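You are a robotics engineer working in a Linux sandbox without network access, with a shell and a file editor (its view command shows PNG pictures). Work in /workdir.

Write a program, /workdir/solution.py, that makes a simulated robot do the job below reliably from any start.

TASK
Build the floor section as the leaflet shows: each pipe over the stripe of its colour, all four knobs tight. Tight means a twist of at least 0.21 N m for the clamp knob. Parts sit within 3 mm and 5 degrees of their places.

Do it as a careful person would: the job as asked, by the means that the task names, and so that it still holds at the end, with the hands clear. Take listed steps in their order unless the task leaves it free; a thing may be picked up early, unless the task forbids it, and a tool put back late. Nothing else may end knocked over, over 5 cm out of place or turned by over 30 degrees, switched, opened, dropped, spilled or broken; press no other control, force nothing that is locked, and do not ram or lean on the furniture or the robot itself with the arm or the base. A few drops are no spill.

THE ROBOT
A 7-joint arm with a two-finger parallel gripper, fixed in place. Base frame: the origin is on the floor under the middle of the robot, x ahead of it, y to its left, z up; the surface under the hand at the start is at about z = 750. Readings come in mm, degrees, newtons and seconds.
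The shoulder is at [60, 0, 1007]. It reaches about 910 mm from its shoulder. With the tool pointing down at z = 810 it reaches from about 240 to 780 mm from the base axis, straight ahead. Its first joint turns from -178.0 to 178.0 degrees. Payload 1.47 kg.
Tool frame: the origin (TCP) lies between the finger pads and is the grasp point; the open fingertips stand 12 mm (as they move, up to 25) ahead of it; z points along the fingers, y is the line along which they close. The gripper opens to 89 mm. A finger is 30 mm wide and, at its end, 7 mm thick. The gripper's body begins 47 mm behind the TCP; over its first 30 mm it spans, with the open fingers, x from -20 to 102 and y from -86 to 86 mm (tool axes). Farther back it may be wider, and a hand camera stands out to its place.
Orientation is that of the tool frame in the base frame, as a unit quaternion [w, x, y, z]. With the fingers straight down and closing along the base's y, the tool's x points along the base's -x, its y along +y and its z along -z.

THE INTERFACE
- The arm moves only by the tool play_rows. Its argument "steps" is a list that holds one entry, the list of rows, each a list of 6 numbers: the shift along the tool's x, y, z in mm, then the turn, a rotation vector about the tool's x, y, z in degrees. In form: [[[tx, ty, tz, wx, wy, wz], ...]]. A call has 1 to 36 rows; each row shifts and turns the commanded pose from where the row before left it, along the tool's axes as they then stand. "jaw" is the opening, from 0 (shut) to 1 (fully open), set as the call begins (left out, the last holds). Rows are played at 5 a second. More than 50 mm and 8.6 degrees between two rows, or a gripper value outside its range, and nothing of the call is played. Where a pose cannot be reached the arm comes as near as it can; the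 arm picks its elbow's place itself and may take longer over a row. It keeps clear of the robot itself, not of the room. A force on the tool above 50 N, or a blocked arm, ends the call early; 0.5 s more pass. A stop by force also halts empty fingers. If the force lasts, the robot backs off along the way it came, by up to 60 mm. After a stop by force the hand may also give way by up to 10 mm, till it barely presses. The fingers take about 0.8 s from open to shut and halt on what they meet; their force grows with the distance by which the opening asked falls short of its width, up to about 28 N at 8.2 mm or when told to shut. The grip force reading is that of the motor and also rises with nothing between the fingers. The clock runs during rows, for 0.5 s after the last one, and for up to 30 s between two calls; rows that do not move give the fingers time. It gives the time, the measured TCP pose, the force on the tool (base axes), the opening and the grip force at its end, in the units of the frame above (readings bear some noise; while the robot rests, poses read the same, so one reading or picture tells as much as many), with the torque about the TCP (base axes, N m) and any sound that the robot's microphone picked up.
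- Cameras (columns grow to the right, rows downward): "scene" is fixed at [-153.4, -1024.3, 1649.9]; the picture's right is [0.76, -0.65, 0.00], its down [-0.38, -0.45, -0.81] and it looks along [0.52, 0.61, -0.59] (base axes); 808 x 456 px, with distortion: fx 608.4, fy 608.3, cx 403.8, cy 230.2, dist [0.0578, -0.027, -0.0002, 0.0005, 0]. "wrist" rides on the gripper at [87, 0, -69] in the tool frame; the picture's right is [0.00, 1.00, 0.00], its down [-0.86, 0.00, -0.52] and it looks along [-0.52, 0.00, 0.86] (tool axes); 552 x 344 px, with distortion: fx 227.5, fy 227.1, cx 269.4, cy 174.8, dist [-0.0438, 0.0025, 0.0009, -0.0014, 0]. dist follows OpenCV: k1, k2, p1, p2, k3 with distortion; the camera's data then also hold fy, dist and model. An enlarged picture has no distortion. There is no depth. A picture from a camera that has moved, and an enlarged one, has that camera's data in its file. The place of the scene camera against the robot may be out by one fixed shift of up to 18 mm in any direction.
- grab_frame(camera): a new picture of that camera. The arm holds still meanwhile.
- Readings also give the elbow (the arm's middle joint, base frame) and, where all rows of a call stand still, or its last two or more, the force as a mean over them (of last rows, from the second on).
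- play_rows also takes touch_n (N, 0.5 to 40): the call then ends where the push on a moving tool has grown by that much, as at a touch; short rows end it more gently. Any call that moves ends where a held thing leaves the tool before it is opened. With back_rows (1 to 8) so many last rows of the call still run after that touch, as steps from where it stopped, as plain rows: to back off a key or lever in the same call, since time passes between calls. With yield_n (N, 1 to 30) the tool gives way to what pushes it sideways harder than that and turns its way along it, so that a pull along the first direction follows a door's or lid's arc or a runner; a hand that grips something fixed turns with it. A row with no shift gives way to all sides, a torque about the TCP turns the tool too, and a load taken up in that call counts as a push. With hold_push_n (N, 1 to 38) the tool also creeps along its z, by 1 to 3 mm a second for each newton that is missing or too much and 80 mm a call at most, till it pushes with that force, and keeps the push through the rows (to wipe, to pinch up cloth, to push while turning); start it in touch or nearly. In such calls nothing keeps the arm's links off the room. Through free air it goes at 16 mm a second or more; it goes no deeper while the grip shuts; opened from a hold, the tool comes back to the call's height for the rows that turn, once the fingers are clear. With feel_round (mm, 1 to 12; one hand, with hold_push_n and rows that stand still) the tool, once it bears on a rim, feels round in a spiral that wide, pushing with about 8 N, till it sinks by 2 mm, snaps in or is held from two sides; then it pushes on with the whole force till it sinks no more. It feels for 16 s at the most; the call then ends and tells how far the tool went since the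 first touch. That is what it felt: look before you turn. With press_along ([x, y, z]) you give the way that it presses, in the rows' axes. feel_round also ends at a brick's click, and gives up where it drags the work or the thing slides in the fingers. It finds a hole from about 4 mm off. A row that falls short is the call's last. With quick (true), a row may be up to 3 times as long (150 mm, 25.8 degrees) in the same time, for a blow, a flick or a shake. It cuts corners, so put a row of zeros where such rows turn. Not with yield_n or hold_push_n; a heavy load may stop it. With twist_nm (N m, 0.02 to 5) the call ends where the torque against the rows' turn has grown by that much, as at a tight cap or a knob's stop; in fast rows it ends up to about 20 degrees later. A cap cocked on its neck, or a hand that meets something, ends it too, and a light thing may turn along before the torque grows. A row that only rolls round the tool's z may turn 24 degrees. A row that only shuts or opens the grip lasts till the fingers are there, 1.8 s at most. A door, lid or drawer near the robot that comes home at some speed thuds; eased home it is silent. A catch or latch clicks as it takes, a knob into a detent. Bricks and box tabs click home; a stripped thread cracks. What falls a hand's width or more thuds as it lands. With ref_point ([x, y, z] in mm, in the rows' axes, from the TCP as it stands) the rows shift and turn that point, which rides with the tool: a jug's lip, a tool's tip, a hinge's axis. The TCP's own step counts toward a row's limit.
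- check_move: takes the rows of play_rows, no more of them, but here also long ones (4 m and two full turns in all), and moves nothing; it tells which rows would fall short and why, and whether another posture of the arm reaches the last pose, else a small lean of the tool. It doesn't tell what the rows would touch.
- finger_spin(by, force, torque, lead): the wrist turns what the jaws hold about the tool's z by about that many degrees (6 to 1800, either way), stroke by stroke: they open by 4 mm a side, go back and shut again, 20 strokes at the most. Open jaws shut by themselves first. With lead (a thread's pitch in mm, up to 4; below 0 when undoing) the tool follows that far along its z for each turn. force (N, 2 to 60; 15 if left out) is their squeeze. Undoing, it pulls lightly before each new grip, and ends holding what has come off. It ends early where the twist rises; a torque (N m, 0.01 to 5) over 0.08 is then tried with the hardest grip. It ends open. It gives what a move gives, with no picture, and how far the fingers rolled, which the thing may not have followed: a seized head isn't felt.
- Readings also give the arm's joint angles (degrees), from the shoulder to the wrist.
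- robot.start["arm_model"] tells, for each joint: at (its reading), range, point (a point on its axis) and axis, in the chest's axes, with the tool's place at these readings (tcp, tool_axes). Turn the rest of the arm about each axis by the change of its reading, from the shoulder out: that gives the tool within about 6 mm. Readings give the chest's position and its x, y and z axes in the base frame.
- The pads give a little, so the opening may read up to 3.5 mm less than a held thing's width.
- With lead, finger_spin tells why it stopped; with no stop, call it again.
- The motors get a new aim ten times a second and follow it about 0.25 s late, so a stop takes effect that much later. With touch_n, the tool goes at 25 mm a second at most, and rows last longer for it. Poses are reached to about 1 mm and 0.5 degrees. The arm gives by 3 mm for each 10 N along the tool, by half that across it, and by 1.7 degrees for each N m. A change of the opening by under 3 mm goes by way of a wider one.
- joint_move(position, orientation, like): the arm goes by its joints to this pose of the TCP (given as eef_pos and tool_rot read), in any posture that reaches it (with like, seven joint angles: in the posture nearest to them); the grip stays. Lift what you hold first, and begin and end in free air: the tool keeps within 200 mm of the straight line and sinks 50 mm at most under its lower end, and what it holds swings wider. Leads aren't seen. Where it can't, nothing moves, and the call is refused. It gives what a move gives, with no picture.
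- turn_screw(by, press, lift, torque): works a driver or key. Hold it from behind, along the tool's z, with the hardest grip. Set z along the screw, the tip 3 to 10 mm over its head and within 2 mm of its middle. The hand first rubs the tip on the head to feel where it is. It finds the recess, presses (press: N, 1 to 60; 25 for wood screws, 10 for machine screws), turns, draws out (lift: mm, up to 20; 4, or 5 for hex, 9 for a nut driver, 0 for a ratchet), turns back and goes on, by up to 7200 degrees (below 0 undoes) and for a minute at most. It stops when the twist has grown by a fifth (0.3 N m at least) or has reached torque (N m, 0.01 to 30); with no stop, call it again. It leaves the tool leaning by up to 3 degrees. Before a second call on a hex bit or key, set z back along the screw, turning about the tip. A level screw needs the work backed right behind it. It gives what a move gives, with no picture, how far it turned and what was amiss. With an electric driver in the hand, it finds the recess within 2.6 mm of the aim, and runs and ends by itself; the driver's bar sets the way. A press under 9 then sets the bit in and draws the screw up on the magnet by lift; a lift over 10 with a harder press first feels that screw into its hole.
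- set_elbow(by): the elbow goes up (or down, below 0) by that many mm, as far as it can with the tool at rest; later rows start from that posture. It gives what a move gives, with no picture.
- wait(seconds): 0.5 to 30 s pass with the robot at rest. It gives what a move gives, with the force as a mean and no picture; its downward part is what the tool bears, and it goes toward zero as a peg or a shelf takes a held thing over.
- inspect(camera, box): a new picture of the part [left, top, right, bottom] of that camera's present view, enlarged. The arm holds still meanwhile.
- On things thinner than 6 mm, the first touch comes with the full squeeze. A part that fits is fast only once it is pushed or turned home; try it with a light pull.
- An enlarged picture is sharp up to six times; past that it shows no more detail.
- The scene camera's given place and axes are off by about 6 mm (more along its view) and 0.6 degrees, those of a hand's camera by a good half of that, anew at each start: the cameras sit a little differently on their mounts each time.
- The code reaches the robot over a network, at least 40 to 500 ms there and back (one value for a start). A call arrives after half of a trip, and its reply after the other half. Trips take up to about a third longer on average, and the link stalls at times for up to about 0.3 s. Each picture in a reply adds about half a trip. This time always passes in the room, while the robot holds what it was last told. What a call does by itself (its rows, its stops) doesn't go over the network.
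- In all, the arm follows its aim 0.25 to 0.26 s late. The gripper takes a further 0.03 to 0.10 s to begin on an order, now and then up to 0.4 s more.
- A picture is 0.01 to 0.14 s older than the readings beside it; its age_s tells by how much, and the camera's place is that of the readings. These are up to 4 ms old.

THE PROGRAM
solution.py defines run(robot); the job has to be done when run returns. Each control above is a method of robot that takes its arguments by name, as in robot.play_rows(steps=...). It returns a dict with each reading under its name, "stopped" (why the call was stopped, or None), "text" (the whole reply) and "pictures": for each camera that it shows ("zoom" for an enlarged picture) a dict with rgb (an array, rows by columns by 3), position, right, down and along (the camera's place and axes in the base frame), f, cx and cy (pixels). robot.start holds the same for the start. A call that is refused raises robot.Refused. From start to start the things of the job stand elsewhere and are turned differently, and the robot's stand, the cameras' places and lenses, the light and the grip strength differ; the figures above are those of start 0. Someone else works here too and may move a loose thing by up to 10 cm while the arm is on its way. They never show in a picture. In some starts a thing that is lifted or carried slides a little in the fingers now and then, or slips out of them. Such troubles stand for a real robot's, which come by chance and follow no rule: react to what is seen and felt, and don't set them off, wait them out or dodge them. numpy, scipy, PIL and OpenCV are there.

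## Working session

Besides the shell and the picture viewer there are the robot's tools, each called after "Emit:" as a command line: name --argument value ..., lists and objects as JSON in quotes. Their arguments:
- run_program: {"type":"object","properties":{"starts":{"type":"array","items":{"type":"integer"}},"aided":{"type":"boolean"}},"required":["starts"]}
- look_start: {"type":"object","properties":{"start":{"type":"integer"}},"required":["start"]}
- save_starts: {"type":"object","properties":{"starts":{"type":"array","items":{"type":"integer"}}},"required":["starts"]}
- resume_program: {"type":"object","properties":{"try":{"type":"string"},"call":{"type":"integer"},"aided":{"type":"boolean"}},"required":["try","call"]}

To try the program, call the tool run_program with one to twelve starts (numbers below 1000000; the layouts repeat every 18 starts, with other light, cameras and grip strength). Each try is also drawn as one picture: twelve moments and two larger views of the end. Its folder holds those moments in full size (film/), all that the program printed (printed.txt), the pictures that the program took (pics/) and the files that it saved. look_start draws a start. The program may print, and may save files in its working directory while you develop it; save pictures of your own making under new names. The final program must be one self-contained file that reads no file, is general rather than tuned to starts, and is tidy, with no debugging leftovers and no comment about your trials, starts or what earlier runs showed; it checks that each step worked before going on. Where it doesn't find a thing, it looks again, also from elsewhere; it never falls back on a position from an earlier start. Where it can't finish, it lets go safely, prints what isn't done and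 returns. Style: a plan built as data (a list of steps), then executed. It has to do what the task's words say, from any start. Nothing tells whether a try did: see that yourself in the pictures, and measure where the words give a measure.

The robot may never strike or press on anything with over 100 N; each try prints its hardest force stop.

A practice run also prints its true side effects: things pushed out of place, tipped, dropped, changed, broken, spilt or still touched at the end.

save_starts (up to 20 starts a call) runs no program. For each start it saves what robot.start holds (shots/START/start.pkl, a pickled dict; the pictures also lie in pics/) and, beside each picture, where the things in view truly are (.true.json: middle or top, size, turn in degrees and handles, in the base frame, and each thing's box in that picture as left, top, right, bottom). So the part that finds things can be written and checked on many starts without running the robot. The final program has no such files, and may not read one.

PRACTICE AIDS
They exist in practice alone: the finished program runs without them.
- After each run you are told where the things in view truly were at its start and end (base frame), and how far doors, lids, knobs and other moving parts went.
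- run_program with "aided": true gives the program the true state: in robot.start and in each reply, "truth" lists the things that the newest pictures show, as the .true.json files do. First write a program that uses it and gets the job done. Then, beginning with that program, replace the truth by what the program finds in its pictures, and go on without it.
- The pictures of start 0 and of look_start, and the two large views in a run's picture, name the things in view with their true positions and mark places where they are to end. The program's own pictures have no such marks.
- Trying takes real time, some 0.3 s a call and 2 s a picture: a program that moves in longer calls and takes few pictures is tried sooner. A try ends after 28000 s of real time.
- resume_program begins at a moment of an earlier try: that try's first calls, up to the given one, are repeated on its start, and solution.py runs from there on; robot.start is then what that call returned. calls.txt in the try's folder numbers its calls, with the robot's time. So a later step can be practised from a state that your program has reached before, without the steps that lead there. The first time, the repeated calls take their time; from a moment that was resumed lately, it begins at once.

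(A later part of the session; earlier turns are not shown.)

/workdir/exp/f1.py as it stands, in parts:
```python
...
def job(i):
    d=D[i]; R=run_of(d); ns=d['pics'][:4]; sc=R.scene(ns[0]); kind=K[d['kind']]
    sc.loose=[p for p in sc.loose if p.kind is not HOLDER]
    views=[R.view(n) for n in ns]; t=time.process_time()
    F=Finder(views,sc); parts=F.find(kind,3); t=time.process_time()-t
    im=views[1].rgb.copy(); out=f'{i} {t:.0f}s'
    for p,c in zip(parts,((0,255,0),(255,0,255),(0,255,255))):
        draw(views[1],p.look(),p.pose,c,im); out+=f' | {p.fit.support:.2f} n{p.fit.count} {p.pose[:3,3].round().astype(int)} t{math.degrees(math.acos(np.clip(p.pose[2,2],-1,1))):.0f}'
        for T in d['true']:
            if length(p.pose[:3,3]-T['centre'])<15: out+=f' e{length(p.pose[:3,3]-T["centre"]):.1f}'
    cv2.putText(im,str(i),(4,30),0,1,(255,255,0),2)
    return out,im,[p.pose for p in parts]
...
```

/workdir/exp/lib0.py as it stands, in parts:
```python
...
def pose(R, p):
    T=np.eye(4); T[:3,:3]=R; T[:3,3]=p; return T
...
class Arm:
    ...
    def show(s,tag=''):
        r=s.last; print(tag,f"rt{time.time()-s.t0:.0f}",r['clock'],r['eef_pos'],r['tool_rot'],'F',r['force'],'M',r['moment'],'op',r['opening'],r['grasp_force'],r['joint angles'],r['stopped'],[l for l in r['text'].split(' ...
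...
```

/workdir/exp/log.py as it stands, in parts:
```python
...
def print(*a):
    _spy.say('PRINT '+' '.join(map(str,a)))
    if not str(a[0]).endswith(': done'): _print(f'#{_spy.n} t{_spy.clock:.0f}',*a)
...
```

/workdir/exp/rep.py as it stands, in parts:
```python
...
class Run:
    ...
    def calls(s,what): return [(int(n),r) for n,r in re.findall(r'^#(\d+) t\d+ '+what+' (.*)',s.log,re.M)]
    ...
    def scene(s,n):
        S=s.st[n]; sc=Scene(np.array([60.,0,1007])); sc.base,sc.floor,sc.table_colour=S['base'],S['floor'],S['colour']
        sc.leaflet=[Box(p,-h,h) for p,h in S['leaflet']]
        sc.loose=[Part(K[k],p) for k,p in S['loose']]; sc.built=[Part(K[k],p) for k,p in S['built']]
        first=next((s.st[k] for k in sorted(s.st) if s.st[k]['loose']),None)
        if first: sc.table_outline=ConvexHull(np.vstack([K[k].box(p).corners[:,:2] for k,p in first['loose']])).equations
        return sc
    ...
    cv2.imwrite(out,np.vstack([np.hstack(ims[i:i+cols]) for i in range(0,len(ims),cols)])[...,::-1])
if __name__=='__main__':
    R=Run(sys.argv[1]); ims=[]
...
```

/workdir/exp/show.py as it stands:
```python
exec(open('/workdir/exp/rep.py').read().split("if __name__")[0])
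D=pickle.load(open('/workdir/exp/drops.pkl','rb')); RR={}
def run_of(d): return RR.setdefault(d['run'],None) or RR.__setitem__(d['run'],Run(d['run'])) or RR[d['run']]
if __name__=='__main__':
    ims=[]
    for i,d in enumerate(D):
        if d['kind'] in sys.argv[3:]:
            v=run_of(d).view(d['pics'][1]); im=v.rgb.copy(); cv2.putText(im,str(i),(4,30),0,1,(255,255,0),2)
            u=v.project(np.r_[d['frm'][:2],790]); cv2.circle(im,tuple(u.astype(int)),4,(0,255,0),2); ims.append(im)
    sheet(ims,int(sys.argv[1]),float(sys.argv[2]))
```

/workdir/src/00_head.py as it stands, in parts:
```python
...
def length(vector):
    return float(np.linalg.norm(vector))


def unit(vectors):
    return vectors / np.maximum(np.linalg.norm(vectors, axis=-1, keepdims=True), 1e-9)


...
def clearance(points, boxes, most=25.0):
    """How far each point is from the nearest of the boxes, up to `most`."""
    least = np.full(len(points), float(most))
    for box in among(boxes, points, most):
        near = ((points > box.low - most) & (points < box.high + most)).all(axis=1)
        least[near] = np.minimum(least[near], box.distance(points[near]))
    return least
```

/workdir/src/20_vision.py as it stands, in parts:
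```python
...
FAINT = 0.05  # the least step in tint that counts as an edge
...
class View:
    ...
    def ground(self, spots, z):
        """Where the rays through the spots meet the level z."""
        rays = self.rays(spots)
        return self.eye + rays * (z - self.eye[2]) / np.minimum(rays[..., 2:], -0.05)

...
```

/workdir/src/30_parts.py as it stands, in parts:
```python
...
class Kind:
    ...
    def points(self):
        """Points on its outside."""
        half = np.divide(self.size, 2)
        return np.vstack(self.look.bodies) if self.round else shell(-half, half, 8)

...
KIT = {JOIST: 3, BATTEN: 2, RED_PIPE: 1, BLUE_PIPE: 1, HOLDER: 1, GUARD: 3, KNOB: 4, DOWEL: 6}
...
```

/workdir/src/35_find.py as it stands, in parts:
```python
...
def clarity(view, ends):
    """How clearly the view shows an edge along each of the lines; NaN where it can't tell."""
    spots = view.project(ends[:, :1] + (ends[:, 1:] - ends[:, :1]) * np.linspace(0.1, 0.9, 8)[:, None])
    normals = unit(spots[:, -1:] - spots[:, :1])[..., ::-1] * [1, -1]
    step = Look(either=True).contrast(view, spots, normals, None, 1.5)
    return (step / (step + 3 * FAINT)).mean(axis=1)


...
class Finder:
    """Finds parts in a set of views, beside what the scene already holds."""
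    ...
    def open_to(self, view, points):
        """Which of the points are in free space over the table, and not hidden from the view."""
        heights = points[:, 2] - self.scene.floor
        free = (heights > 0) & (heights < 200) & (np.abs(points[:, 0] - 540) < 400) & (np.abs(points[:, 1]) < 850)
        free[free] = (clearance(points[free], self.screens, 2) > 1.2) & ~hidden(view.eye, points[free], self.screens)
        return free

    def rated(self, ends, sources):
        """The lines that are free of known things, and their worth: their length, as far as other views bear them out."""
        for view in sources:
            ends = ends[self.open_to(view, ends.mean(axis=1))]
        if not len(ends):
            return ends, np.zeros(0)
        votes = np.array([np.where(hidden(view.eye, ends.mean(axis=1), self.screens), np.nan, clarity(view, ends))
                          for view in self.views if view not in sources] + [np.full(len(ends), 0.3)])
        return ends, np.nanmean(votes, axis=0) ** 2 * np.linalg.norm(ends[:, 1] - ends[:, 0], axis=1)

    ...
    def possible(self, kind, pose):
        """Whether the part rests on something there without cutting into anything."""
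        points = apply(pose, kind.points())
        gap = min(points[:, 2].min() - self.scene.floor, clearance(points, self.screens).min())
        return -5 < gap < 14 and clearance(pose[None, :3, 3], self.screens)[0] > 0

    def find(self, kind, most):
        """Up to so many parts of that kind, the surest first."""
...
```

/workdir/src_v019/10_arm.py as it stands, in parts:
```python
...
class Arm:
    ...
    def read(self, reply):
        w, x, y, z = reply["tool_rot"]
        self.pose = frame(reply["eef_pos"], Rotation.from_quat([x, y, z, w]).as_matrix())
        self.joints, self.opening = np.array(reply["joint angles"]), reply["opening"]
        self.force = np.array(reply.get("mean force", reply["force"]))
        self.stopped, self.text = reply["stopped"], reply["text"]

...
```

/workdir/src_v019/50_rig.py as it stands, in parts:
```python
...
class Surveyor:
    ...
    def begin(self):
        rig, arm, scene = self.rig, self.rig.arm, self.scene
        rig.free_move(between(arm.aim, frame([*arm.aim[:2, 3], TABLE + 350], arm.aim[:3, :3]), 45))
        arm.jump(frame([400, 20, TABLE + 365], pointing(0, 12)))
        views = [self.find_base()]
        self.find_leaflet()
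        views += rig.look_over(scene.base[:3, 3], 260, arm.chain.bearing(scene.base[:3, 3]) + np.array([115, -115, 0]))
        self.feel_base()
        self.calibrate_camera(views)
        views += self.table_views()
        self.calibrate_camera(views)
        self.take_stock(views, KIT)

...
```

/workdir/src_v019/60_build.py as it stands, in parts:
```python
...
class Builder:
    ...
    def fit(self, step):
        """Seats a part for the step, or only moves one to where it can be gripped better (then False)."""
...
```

View /workdir/pics/m.png

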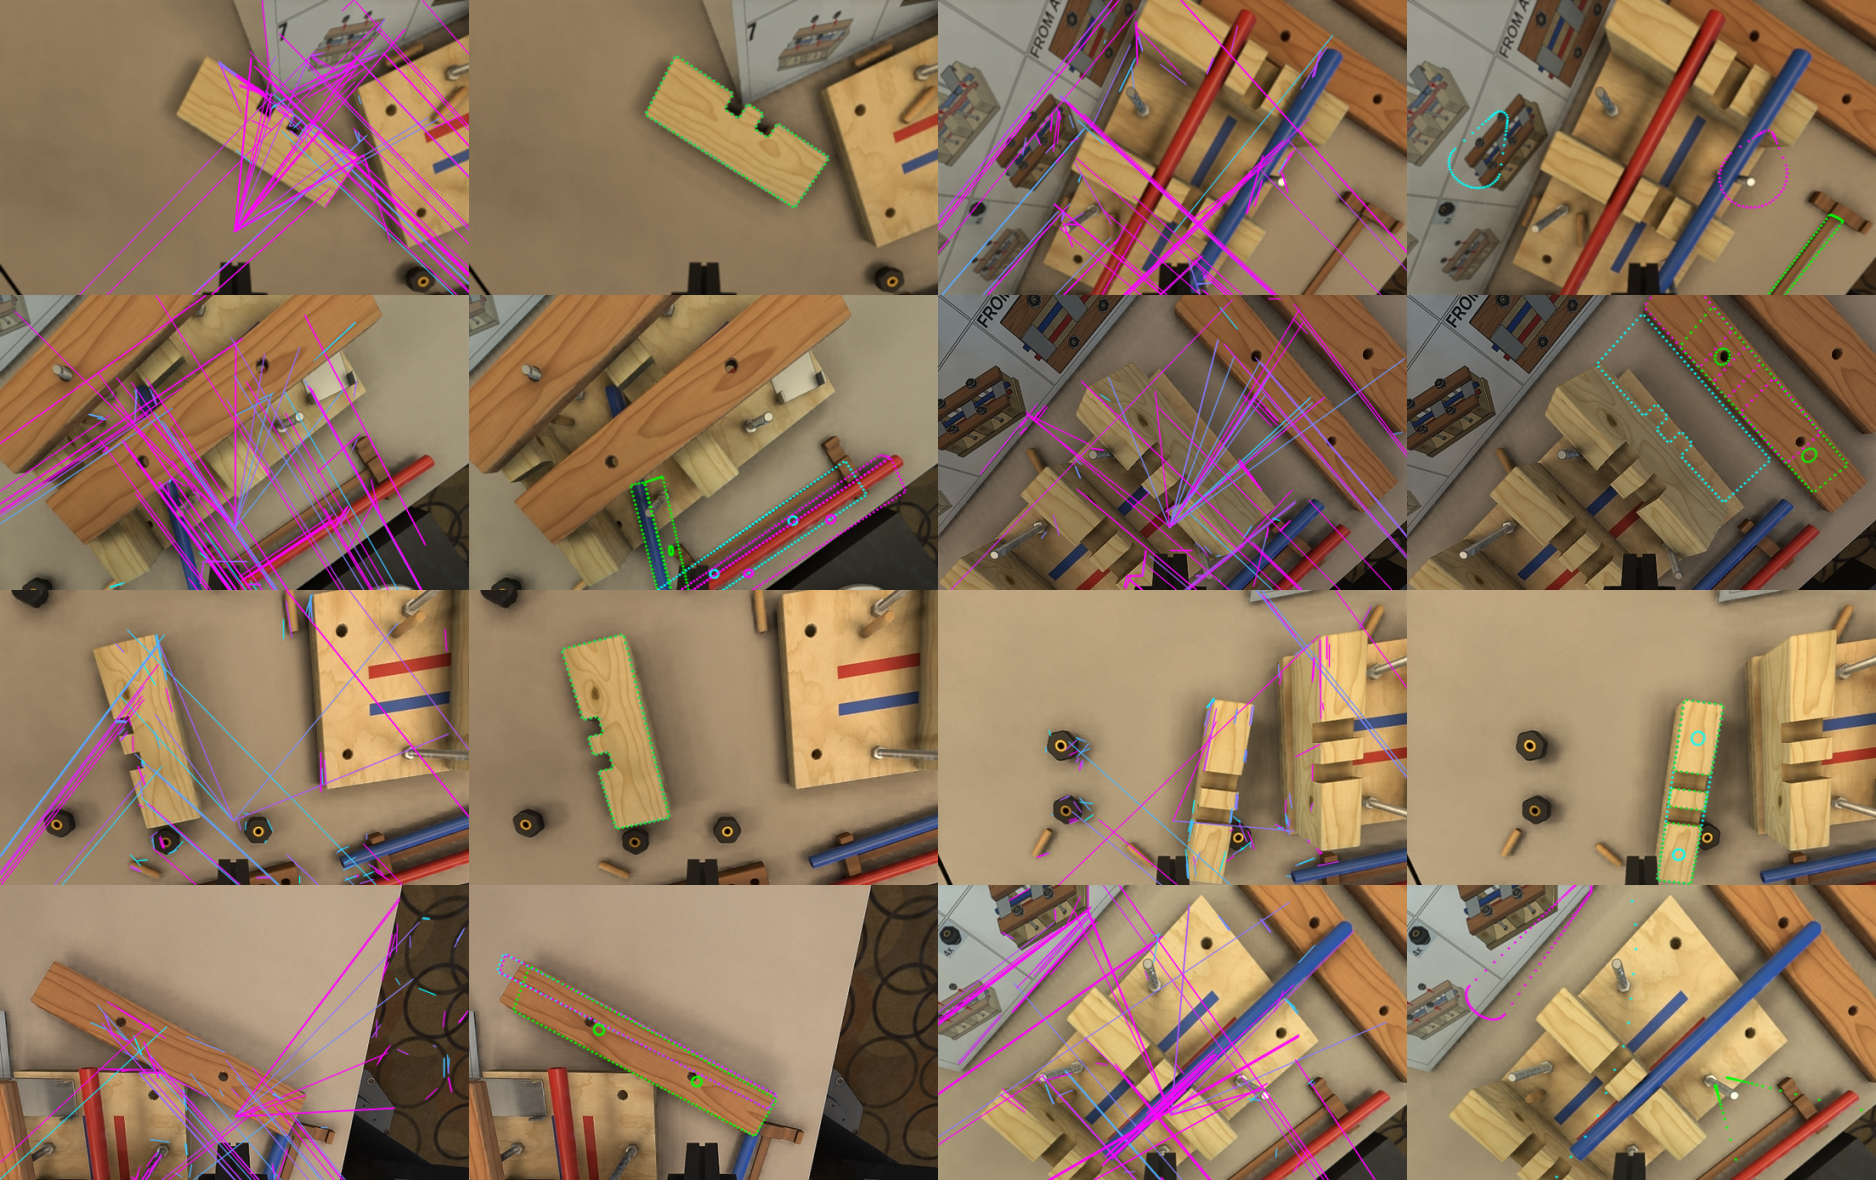

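```bash
cd /workdir && python3 - <<'E'
s=open('src/35_find.py').read()
s=s.replace('''        for view in sources:
            ends = ends[self.open_to(view, ends.mean(axis=1))]
''','''        heights = ends[..., 2] - self.scene.floor
        ends = ends[((heights > 0) & (heights < 200)).all(axis=1) & (np.abs(unit(ends[:, 1] - ends[:, 0])[:, 2]) < 0.75)]
        for view in sources:
            ends = ends[self.open_to(view, ends.mean(axis=1))]
''')
s=s.replace('''        heights = points[:, 2] - self.scene.floor
        free = (heights > 0) & (heights < 200) & (np.abs(points[:, 0] - 540) < 400) & (np.abs(points[:, 1]) < 850)
''','''        free = (np.abs(points[:, 0] - 540) < 400) & (np.abs(points[:, 1]) < 850)
''')
s=s.replace('''        gap = min(points[:, 2].min() - self.scene.floor, clearance(points, self.screens).min())
        return -5 < gap < 14 and''','''        height, gap = points[:, 2].min() - self.scene.floor, clearance(points, self.screens).min()
        return height > -5 and gap > -12 and min(height, gap) < 14 and''')
s=s.replace("return (step / (step + 3 * FAINT)).mean(axis=1)","""seen = np.isfinite(step).sum(axis=1)
    return np.nansum(step / (step + 3 * FAINT), axis=1) / np.where(seen > 3, seen, np.nan)""")
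open('src/35_find.py','w').write(s)
E
export OMP_NUM_THREADS=1; time python3 exp/f1.py 5 .68 joist batten "blue pipe"
```

```text
5 1s | 1.00 n419 [587 143 769] t90 e0.2
6 0s
9 1s | 0.96 n648 [ 414 -406  759] t0
17 2s | 0.97 n585 [556 429 781] t0
18 0s
21 1s
29 0s
32 2s | 0.97 n663 [ 479 -232  758] t3
39 2s | 0.99 n426 [571 347 769] t90 e1.0 | 0.61 n270 [376  90 785] t175
40 1s | 0.97 n621 [394  18 770] t2 e1.8
43 1s | 0.93 n666 [ 640 -190  777] t0
50 1s | 1.00 n369 [471 325 782] t0 e0.6
51 0s
53 1s | 0.93 n912 [298  25 768] t4
61 2s | 0.90 n564 [552 278 795] t9 e2.8
62 1s | 1.00 n615 [349 -84 770] t2 e1.2
64 1s
71 3s | 0.89 n529 [560 427 782] t0 e0.7
72 1s
75 1s
81 3s
82 1s
85 1s
93 2s | 0.95 n395 [482 256 781] t0 e0.5 | 0.64 n357 [310 320 779] t176
94 1s
97 1s
real	0m17.711s
user	0m32.645s
sys	0m0.638s
```

```bash
cd /workdir && cat > exp/c3.py <<'E'
exec(open('/workdir/exp/show.py').read().split("if __name__==")[0])
for i in (6,18,21,64,81,39):
    d=D[i]; R=run_of(d); V=[R.view(n) for n in d['pics'][:4]]; print(i,[(v.eye-V[0].eye*[1,1,0]).round().tolist() for v in V])
R=Run('019_start23')
for n in sorted(R.st)[:24]:
    v=R.view(n); print(n,v.eye.round(),v.ground(v.centre,750).round()[:2],round(v.focal),end='; ')
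E
python3 exp/c3.py
```

```text
6 [[0.0, 0.0, 1099.0], [23.0, -6.0, 1099.0], [30.0, 17.0, 1099.0], [9.0, 25.0, 1099.0]]
18 [[0.0, 0.0, 1098.0], [27.0, -4.0, 1098.0], [34.0, 23.0, 1097.0], [8.0, 32.0, 1099.0]]
21 [[0.0, 0.0, 1099.0], [26.0, -3.0, 1098.0], [30.0, 24.0, 1098.0], [4.0, 30.0, 1098.0]]
64 [[0.0, 0.0, 1095.0], [13.0, -13.0, 1094.0], [28.0, 2.0, 1094.0], [15.0, 16.0, 1095.0]]
81 [[0.0, 0.0, 1091.0], [17.0, -1.0, 1092.0], [19.0, 18.0, 1092.0], [3.0, 20.0, 1093.0]]
39 [[0.0, 0.0, 1097.0], [22.0, 13.0, 1098.0], [7.0, 36.0, 1097.0], [-15.0, 24.0, 1097.0]]
4 [ 492.   21. 1196.] [371.  20.] 337; 6 [ 734.   17. 1279.] [667.  17.] 212; 8 [ 539.   30. 1025.] [572. -38.] 337; 11 [ 539.    6. 1025.] [567.  74.] 339; 13 [ 557.   19. 1024.] [483.  16.] 336; 19 [ 489. -547. 1107.] [ 429. -473.] 337; 22 [ 620. -410. 1107.] [ 543. -354.] 335; 24 [ 709. -245. 1107.] [ 620. -211.] 336; 26 [ 689.  301. 1107.] [603. 258.] 336; 29 [ 587.  456. 1108.] [515. 393.] 338; 31 [ 447.  578. 1108.] [393. 498.] 337; 33 [ 264.  429. 1107.] [224. 341.] 335; 35 [ 405.  328. 1107.] [335. 261.] 334; 37 [ 497.  185. 1107.] [410. 147.] 338; 39 [ 535.   19. 1108.] [439.  16.] 336; 41 [ 511. -150. 1107.] [ 420. -120.] 335; 43 [ 429. -299. 1107.] [ 354. -238.] 336; 45 [ 301. -410. 1108.] [ 252. -329.] 337; 48 [ 203. -198. 1108.] [ 131. -263.] 337; 51 [ 283. -100. 1107.] [ 253. -191.] 336; 53 [ 304.   26. 1107.] [325. -67.] 337; 55 [ 259.  142. 1106.] [323.  71.] 334; 57 [ 160.  223. 1107.] [252. 194.] 336; 59 [430. 349. 973.] [388. 307.] 1312; 
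```

```bash
cd /workdir && cat > exp/f3.py <<'E'
exec(open('/workdir/exp/rep.py').read().split("if __name__")[0])
import time
from multiprocessing import Pool
def job(name):
    R=Run(name); end=R.calls('take_stock')[0][0]; ns=[n for n in sorted(R.st) if n<=end]; nxt=[n for n in sorted(R.st) if n>end][0]
    sc=R.scene(nxt); old=sc.loose; sc.loose=[]; err=R.st[nxt]['err']
    views=[R.view(n,err=err) for n in ns if n!=ns[1]]; t=time.process_time(); F=Finder(views,sc); out=name[-2:]; new=[]
    for kind in KIT:
        t0=time.process_time(); parts=F.find(kind,KIT[kind]+(1 if max(kind.size)<100 else 0)); new+=parts; out+=f'\n  {kind.name} {time.process_time()-t0:.0f}s:'
        for p in parts:
            d=min([length(p.pose[:3,3]-o.pose[:3,3]) for o in old if o.kind is kind]+[99]); tilt=math.degrees(math.acos(np.clip(p.pose[2,2],-1,1)))
            out+=f' {p.fit.support:.2f}'+(f'/t{tilt:.0f}' if tilt>1 else '')+(f'(d{d:.0f} {p.pose[:3,3].round().astype(int)})' if d>1.5 else '')
        miss=[o.pose[:3,3].round().astype(int) for o in old if o.kind is kind and min([length(p.pose[:3,3]-o.pose[:3,3]) for p in parts]+[99])>5]
        if miss: out+=f' MISS {miss}'
    pickle.dump([(p.kind.name,p.pose) for p in new],open(f'/workdir/exp/sv_{name}.pkl','wb'))
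    return out.replace('\n ',';')
if __name__=='__main__':
    names=[f'019_start{k}' for k in sys.argv[1:] or (19,21,22,23,24,26,28,30,34)]
    for r in Pool(2).imap(job,names): print(r)
E
export OMP_NUM_THREADS=1; time python3 exp/f3.py 21 22 34 26
```

```text
21; joist 10s: MISS [array([452, 229, 781]), array([501, 388, 781]), array([609, 484, 781])]; batten 4s: 0.99 0.97; red pipe 2s: 0.92; blue pipe 2s: 0.83; dowel holder 2s: 0.68(d48 [266  31 761]) MISS [array([264, -17, 761])]; guard 4s: 1.00 1.00 0.74/t180(d16 [ 439 -398  775]) 0.64/t10(d99 [ 473 -155  763]) MISS [array([ 613, -382,  759])]; knob 14s: 1.00 1.00(d2 [618 320 762]) 1.00 MISS [array([202, 233, 760])]; dowel 4s: 1.00 0.98 1.00 MISS [array([583, 216, 770]), array([297, 331, 770]), array([195,  81, 770])]
22; joist 9s: MISS [array([486, 349, 782]), array([465, 287, 782]), array([511, 488, 782])]; batten 4s: 0.98 0.97; red pipe 2s: 0.99; blue pipe 2s: 0.79; dowel holder 2s: 0.80/t2(d3 [265 370 759]); guard 4s: 0.99 1.00 0.99 0.74/t179(d17 [ 290 -358  776]); knob 15s: 1.00 1.00 1.00(d2 [349 481 762]) MISS [array([310, 546, 760])]; dowel 4s: MISS [array([218, 304, 770]), array([237, 521, 770]), array([222, 558, 770]), array([285, 484, 770]), array([556, 185, 770]), array([213, 352, 770])]
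34; joist 11s: MISS [array([567, 225, 781]), array([618, 294, 781]), array([466, 351, 781])]; batten 5s: 0.98 0.98; red pipe 2s: 0.94; blue pipe 2s: 0.84; dowel holder 2s: 0.87(d4 [315 320 757]); guard 5s: 0.99 0.99 0.72/t3(d99 [336 -12 773]) 0.68/t179(d16 [ 385 -463  775]) MISS [array([ 715, -393,  759])]; knob 15s: 1.00 1.00 0.97 MISS [array([392, 521, 760])]; dowel 3s: 0.90/t90 MISS [array([474, 469, 770]), array([271, 202, 770]), array([456, 512, 770]), array([377, 239, 770]), array([427, 302, 770])]
26; joist 10s: MISS [array([461, 132, 781]), array([548, 205, 781]), array([651, 338, 781])]; batten 5s: 0.95 0.99; red pipe 2s: 0.96; blue pipe 2s: 0.94(d2 [341 -85 767]); dowel holder 2s: 0.77/t4(d99 [315 220 759]); guard 4s: 1.00 1.00 0.72/t179(d16 [ 536 -530  775]) 0.98; knob 16s: 1.00(d2 [371 232 762]) 1.00(d2 [378 322 762]) 0.99 MISS [array([369, 421, 760])]; dowel 3s: MISS [array([274, 279, 770]), array([439, 429, 770]), array([426, 292, 770]), array([559, 414, 770]), array([602, 147, 770]), array([307, 107, 770])]
real	1m31.031s
user	2m51.586s
sys	0m3.152s
```

```bash
cd /workdir && wc -l src/*.py && cat src/00_head.py src/10_arm.py
```

```text
  152 src/00_head.py
  175 src/10_arm.py
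  264 src/20_vision.py
  169 src/30_parts.py
  295 src/35_find.py
  263 src/40_scene.py
  240 src/50_rig.py
  314 src/60_build.py
 1872 total
"""Builds the floor section: dowels, joists, pipes, guards, battens and clamp knobs.

The hand camera is calibrated on the stripes of the base, the table is surveyed, and a plan
(a list of steps, one for each part) is built and carried out. Lengths are mm, angles degrees.
"""
import copy
import functools
import itertools
import math
from dataclasses import dataclass, field

import cv2
import numpy as np
from scipy.optimize import least_squares
from scipy.spatial import ConvexHull
from scipy.spatial.transform import Rotation

UP = np.array([0.0, 0.0, 1.0])


class Trouble(Exception):
    """An attempt went wrong; the message says what was seen or felt."""


# ----------------------------------------------------------------------------- geometry

def frame(position=(0, 0, 0), rotation=np.eye(3)):
    result = np.eye(4)
    result[:3, :3], result[:3, 3] = rotation, position
    return result


def turn(vector):
    """The rotation matrix of a rotation vector in degrees."""
    return cv2.Rodrigues(np.radians(np.asarray(vector, float)))[0]


def turn_of(rotation):
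    return Rotation.from_matrix(rotation).as_rotvec(degrees=True)


def level(position, yaw=0.0):
    return frame(position, turn([0, 0, yaw]))


def pointing(heading, tilt=0.0):
    """Tool axes: fingers down, camera toward `heading`, leaning by `tilt` toward the camera."""
    return turn([0, 0, heading]) @ np.diag([1.0, -1.0, -1.0]) @ turn([0, tilt, 0])


def shifted(pose, vector):
    return frame(pose[:3, 3] + vector, pose[:3, :3])


def apply(pose, points):
    return np.asarray(points, float) @ pose[:3, :3].T + pose[:3, 3]


def inverse(pose):
    return frame(-pose[:3, 3] @ pose[:3, :3], pose[:3, :3].T)


def yaw_of(pose):
    return math.degrees(math.atan2(pose[1, 0], pose[0, 0]))


def wrap(angle, period=360.0):
    return (angle + period / 2) % period - period / 2


def length(vector):
    return float(np.linalg.norm(vector))


def unit(vectors):
    return vectors / np.maximum(np.linalg.norm(vectors, axis=-1, keepdims=True), 1e-9)


def apart(a, b):
    """The horizontal distance between two poses."""
    return length(a[:2, 3] - b[:2, 3])


def corners(low, high):
    return np.array(list(itertools.product(*zip(low, high))), float)


def ring(radius, z, middle=(0, 0), count=24):
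    """A closed anticlockwise circle."""
    angle = np.linspace(0, 2 * math.pi, count + 1)
    return np.c_[middle[0] + radius * np.cos(angle), middle[1] + radius * np.sin(angle), 0 * angle + z]


def rectangle(x0, x1, y0, y1, z):
    """A closed anticlockwise rectangle."""
    return np.array([[x0, y0, z], [x1, y0, z], [x1, y1, z], [x0, y1, z], [x0, y0, z]], float)


def shell(low, high, spacing):
    """Points all over the faces of a block."""
    lines = [np.linspace(a, b, math.ceil((b - a) / spacing) + 1) for a, b in zip(low, high)]
    grid = np.stack(np.meshgrid(*lines), axis=-1).reshape(-1, 3)
    return grid[((grid == low) | (grid == high)).any(axis=1)]


class Box:
    """A solid block, from `low` to `high` in the axes of `pose`."""

    def __init__(self, pose, low, high):
        self.pose = pose @ frame(np.add(low, high) / 2)
        self.half = np.subtract(high, low) / 2
        self.corners = apply(pose, corners(low, high))
        self.low, self.high = self.bounds = np.array([self.corners.min(axis=0), self.corners.max(axis=0)])
        self.back = inverse(self.pose)

    def distance(self, points):
        """Signed distances of points from the surface."""
        out = np.abs(apply(self.back, points)) - self.half
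        return np.linalg.norm(np.maximum(out, 0), axis=-1) + np.minimum(out.max(axis=-1), 0)

    def hides(self, eye, points):
        start = apply(self.back, eye)
        ray = apply(self.back, points) - start + 1e-9
        one, two = (-self.half - start) / ray, (self.half - start) / ray
        enter, leave = np.minimum(one, two).max(axis=-1), np.maximum(one, two).min(axis=-1)
        return (enter < leave) & (enter < 0.99) & (leave > 0)


def among(boxes, points, margin=0.0):
    """The boxes that reach into the space round the points."""
    if not len(boxes) or not len(points):
        return []
    bounds = np.array([box.bounds for box in boxes])
    near = (bounds[:, 0] < points.max(axis=0) + margin) & (bounds[:, 1] > points.min(axis=0) - margin)
    return list(itertools.compress(boxes, near.all(axis=1)))


def hidden(eye, points, boxes):
    """Which of the points the boxes hide from the eye."""
    result = np.zeros(len(points), bool)
    for box in among(boxes, np.vstack([points, eye])):
        result |= box.hides(eye, points)
    return result


def clearance(points, boxes, most=25.0):
    """How far each point is from the nearest of the boxes, up to `most`."""
    least = np.full(len(points), float(most))
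    for box in among(boxes, points, most):
        near = ((points > box.low - most) & (points < box.high + most)).all(axis=1)
        least[near] = np.minimum(least[near], box.distance(points[near]))
    return least

# ----------------------------------------------------------------------------- the arm

FULL_OPENING = 89.0
CAMERA = np.array([87.0, 0.0, -69.0])  # its nominal place in the tool's axes


def tip_length(opening):
    """How far the fingertips stand ahead of the TCP; the fingers swing on 55 mm links."""
    sine = 0.645 - (FULL_OPENING - opening) / 110
    return 12 + 55 * (math.sqrt(1 - sine * sine) - 0.764)


def finger_blocks(opening):
    """The fingers and their links as blocks (low corner, high corner) in tool axes, the tips first."""
    gap, tip = opening / 2, tip_length(opening)
    finger = [(10, 7, 4, 0), (15, 7, 42, 3.5), (10, 13.5, 42, 12), (17, 19, 75, 39), (8, 33, 62, 48), (8, 42, 100, 60)]
    return [((-x, min(s * gap, s * (gap + y)), tip - top), (x, max(s * gap, s * (gap + y)), tip - foot))
            for x, y, top, foot in finger for s in (-1, 1)]


BODY_BLOCKS = [((-21, -51, -80), (21, 51, -47)), ((-38, -51, -150), (38, 51, -77)), ((-57, -19, -120), (-30, 19, -77)),
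               ((72, -19, -105), (108, 19, -58)), ((30, -9, -140), (80, 9, -85)), ((-46, -46, -300), (46, 46, -150))]
HAND_CORNERS = np.vstack([corners(*block) for block in finger_blocks(40)[:4] + BODY_BLOCKS])


@functools.cache
def hand_points(opening):
    """Points on the fingertips, and points on the rest of the hand."""
    fingers = finger_blocks(opening)
    return (np.vstack([shell(*block, 4) for block in fingers[:6]]),
            np.vstack([shell(*block, 10) for block in fingers[6:] + BODY_BLOCKS[:-1]] + [shell(*BODY_BLOCKS[-1], 20)]))


class Chain:
    """The kinematics of the arm, with the elbow kept up."""

    def __init__(self, start):
        model = start["arm_model"]
        chest = frame(start["chest position"], np.transpose(start["chest axes"]))
        self.zero, self.limits = np.array(model["at"]), np.array(model["range"]) + [3, -3]
        self.points = apply(chest, model["point"])
        self.axes = unit(np.array(model["axis"]) @ chest[:3, :3].T)
        self.tool = chest @ frame(model["tcp"], Rotation.from_matrix(np.transpose(model["tool_axes"])).as_matrix())
        self.shoulder = self.points[0]

    def forward(self, joints):
        """The tool's pose, and a point and the axis of each joint."""
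        moved, points, axes = np.eye(4), np.zeros((7, 3)), np.zeros((7, 3))
        for i in range(7):
            points[i], axes[i] = apply(moved, self.points[i]), moved[:3, :3] @ self.axes[i]
            rotation = turn(axes[i] * (joints[i] - self.zero[i]))
            moved = frame(points[i] - rotation @ points[i], rotation) @ moved
        return moved @ self.tool, points, axes

    def bearing(self, point):
        return math.degrees(math.atan2(point[1] - self.shoulder[1], point[0] - self.shoulder[0]))

    def radius(self, point):
        return length(point[:2] - self.shoulder[:2])

    def polar(self, pose):
        """Radius, bearing, height, heading against the bearing, and the two angles of lean."""
        bearing = self.bearing(pose[:3, 3])
        local = turn([0, 0, -bearing]) @ pose[:3, :3]
        lean = unit(np.cross(local[:, 2], UP)) * math.degrees(math.acos(min(1, -local[2, 2])))
        return np.r_[self.radius(pose[:3, 3]), bearing, pose[2, 3], yaw_of(turn(-lean) @ local), lean[:2]]

    def from_polar(self, polar):
        radius, bearing, z, heading, *lean = polar
        return level([*self.shoulder[:2], z], bearing) @ frame([radius, 0, 0], turn([*lean, 0]) @ pointing(heading))

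    def solve(self, pose, seed=None):
        """Joint angles that reach the pose with some room to spare, or None."""
        wrist = apply(pose, [0, 0, -247])
        if length(wrist - self.shoulder) > 730:
            return None
        if seed is None:
            bearing = self.bearing(wrist)
            seed = [bearing, 5, 0, 100, 0, 70, -self.polar(pose)[3]]
        joints = np.array(seed, float)
        for _ in range(30):
            now, points, axes = self.forward(joints)
            error = np.r_[(pose[:3, 3] - now[:3, 3]) / 5, turn_of(pose[:3, :3] @ now[:3, :3].T), -0.05 * joints[2]]
            if np.abs(error[:6]).max() < 0.1:
                return joints if length(points[4] - self.shoulder) < 642 else None
            slope = np.vstack([np.radians(np.cross(axes, now[:3, 3] - points).T) / 5, axes.T, 0.05 * np.eye(7)[2]])
            step = np.linalg.solve(slope.T @ slope + 1e-3 * np.eye(7), slope.T @ error)
            joints = np.clip(joints + step * min(1, 25 / np.abs(step).max()), *self.limits.T)
        return None


def between(start, goal, stride, swing=8.0):
    """Poses on the straight way to the goal, at most `stride` mm and `swing` degrees apart."""
    shift, rotation = goal[:3, 3] - start[:3, 3], turn_of(goal[:3, :3] @ start[:3, :3].T)
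    count = max(1, math.ceil(length(shift) / stride), math.ceil(length(rotation) / swing))
    return [frame(start[:3, 3] + shift * i / count, turn(rotation * i / count) @ start[:3, :3])
            for i in range(1, count + 1)]


def nearest_on(path, pose):
    """The pose on a path of rows that lies nearest to the given one."""
    poses = [point for a, b in zip(path, path[1:]) for point in [a, *between(a, b, 0.1)]]
    return min(poses, key=lambda point: length(point[:3, 3] - pose[:3, 3]))


class Arm:
    """Plays rows between absolute poses, and keeps the latest readings."""

    def __init__(self, robot):
        self.robot, self.chain = robot, Chain(robot.start)
        self.read(robot.start)
        self.aim = self.pose  # the commanded pose, from which rows count
        self.aim_known = True
        self.lately = self.pose  # where the tool was a moment before its last move ended

    def read(self, reply):
        w, x, y, z = reply["tool_rot"]
        self.pose = frame(reply["eef_pos"], Rotation.from_quat([x, y, z, w]).as_matrix())
        self.joints, self.opening = np.array(reply["joint angles"]), reply["opening"]
        self.force = np.array(reply.get("mean force", reply["force"]))
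        self.stopped, self.text = reply["stopped"], reply["text"]

    @staticmethod
    def rows(path):
        steps = [inverse(a) @ b for a, b in zip(path, path[1:])]
        return [[round(float(value), 4) for value in np.r_[step[:3, 3], turn_of(step[:3, :3])]] for step in steps]

    def play(self, poses, opening=None, **options):
        """Plays the poses as rows. True if nothing stopped them."""
        if opening is not None:
            options["jaw"] = opening / FULL_OPENING
        for first in range(0, len(poses), 36):
            path = [self.aim, *poses[first:first + 36]]
            self.read(self.robot.play_rows(steps=[self.rows(path)], **options))
            self.lately = path[max(0, int(np.argmin([apart(pose, self.pose) for pose in path])) - 2)]
            if "row's line" in self.text:
                self.aim = nearest_on(path, self.pose)
            elif self.stopped or "hold_push_n" in options:
                self.aim, self.aim_known = self.pose, False
            else:
                self.aim = path[-1]
            if self.stopped:
                return False
        return True

    def move(self, goal, stride=45.0, **options):
        return self.play(between(self.aim, goal, stride), **options)

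    def home_in(self, goal):
        """Nudges the aim till the tool is where it should be, to a few tenths of a mm."""
        for _ in range(3):
            miss = inverse(self.pose) @ goal
            if length((goal - self.pose)[:2, 3]) < 0.4 and length(turn_of(miss[:3, :3])) < 0.3:
                return
            self.move(self.aim @ miss, 4)

    def grip(self, opening):
        self.play([self.aim], opening)

    def spin(self, **options):
        self.read(self.robot.finger_spin(**options))
        self.aim, self.aim_known = self.pose, False

    def jump(self, goal):
        """Goes by the joints, into the posture with the elbow up; the aim is then known again."""
        joints = self.chain.solve(goal)
        if joints is None:
            return
        x, y, z, w = Rotation.from_matrix(goal[:3, :3]).as_quat()
        try:
            self.read(self.robot.joint_move(position=goal[:3, 3].tolist(), orientation=[w, x, y, z], like=joints.tolist()))
        except self.robot.Refused:
            return
        self.aim, self.aim_known = (self.pose, False) if self.stopped else (goal, True)
```

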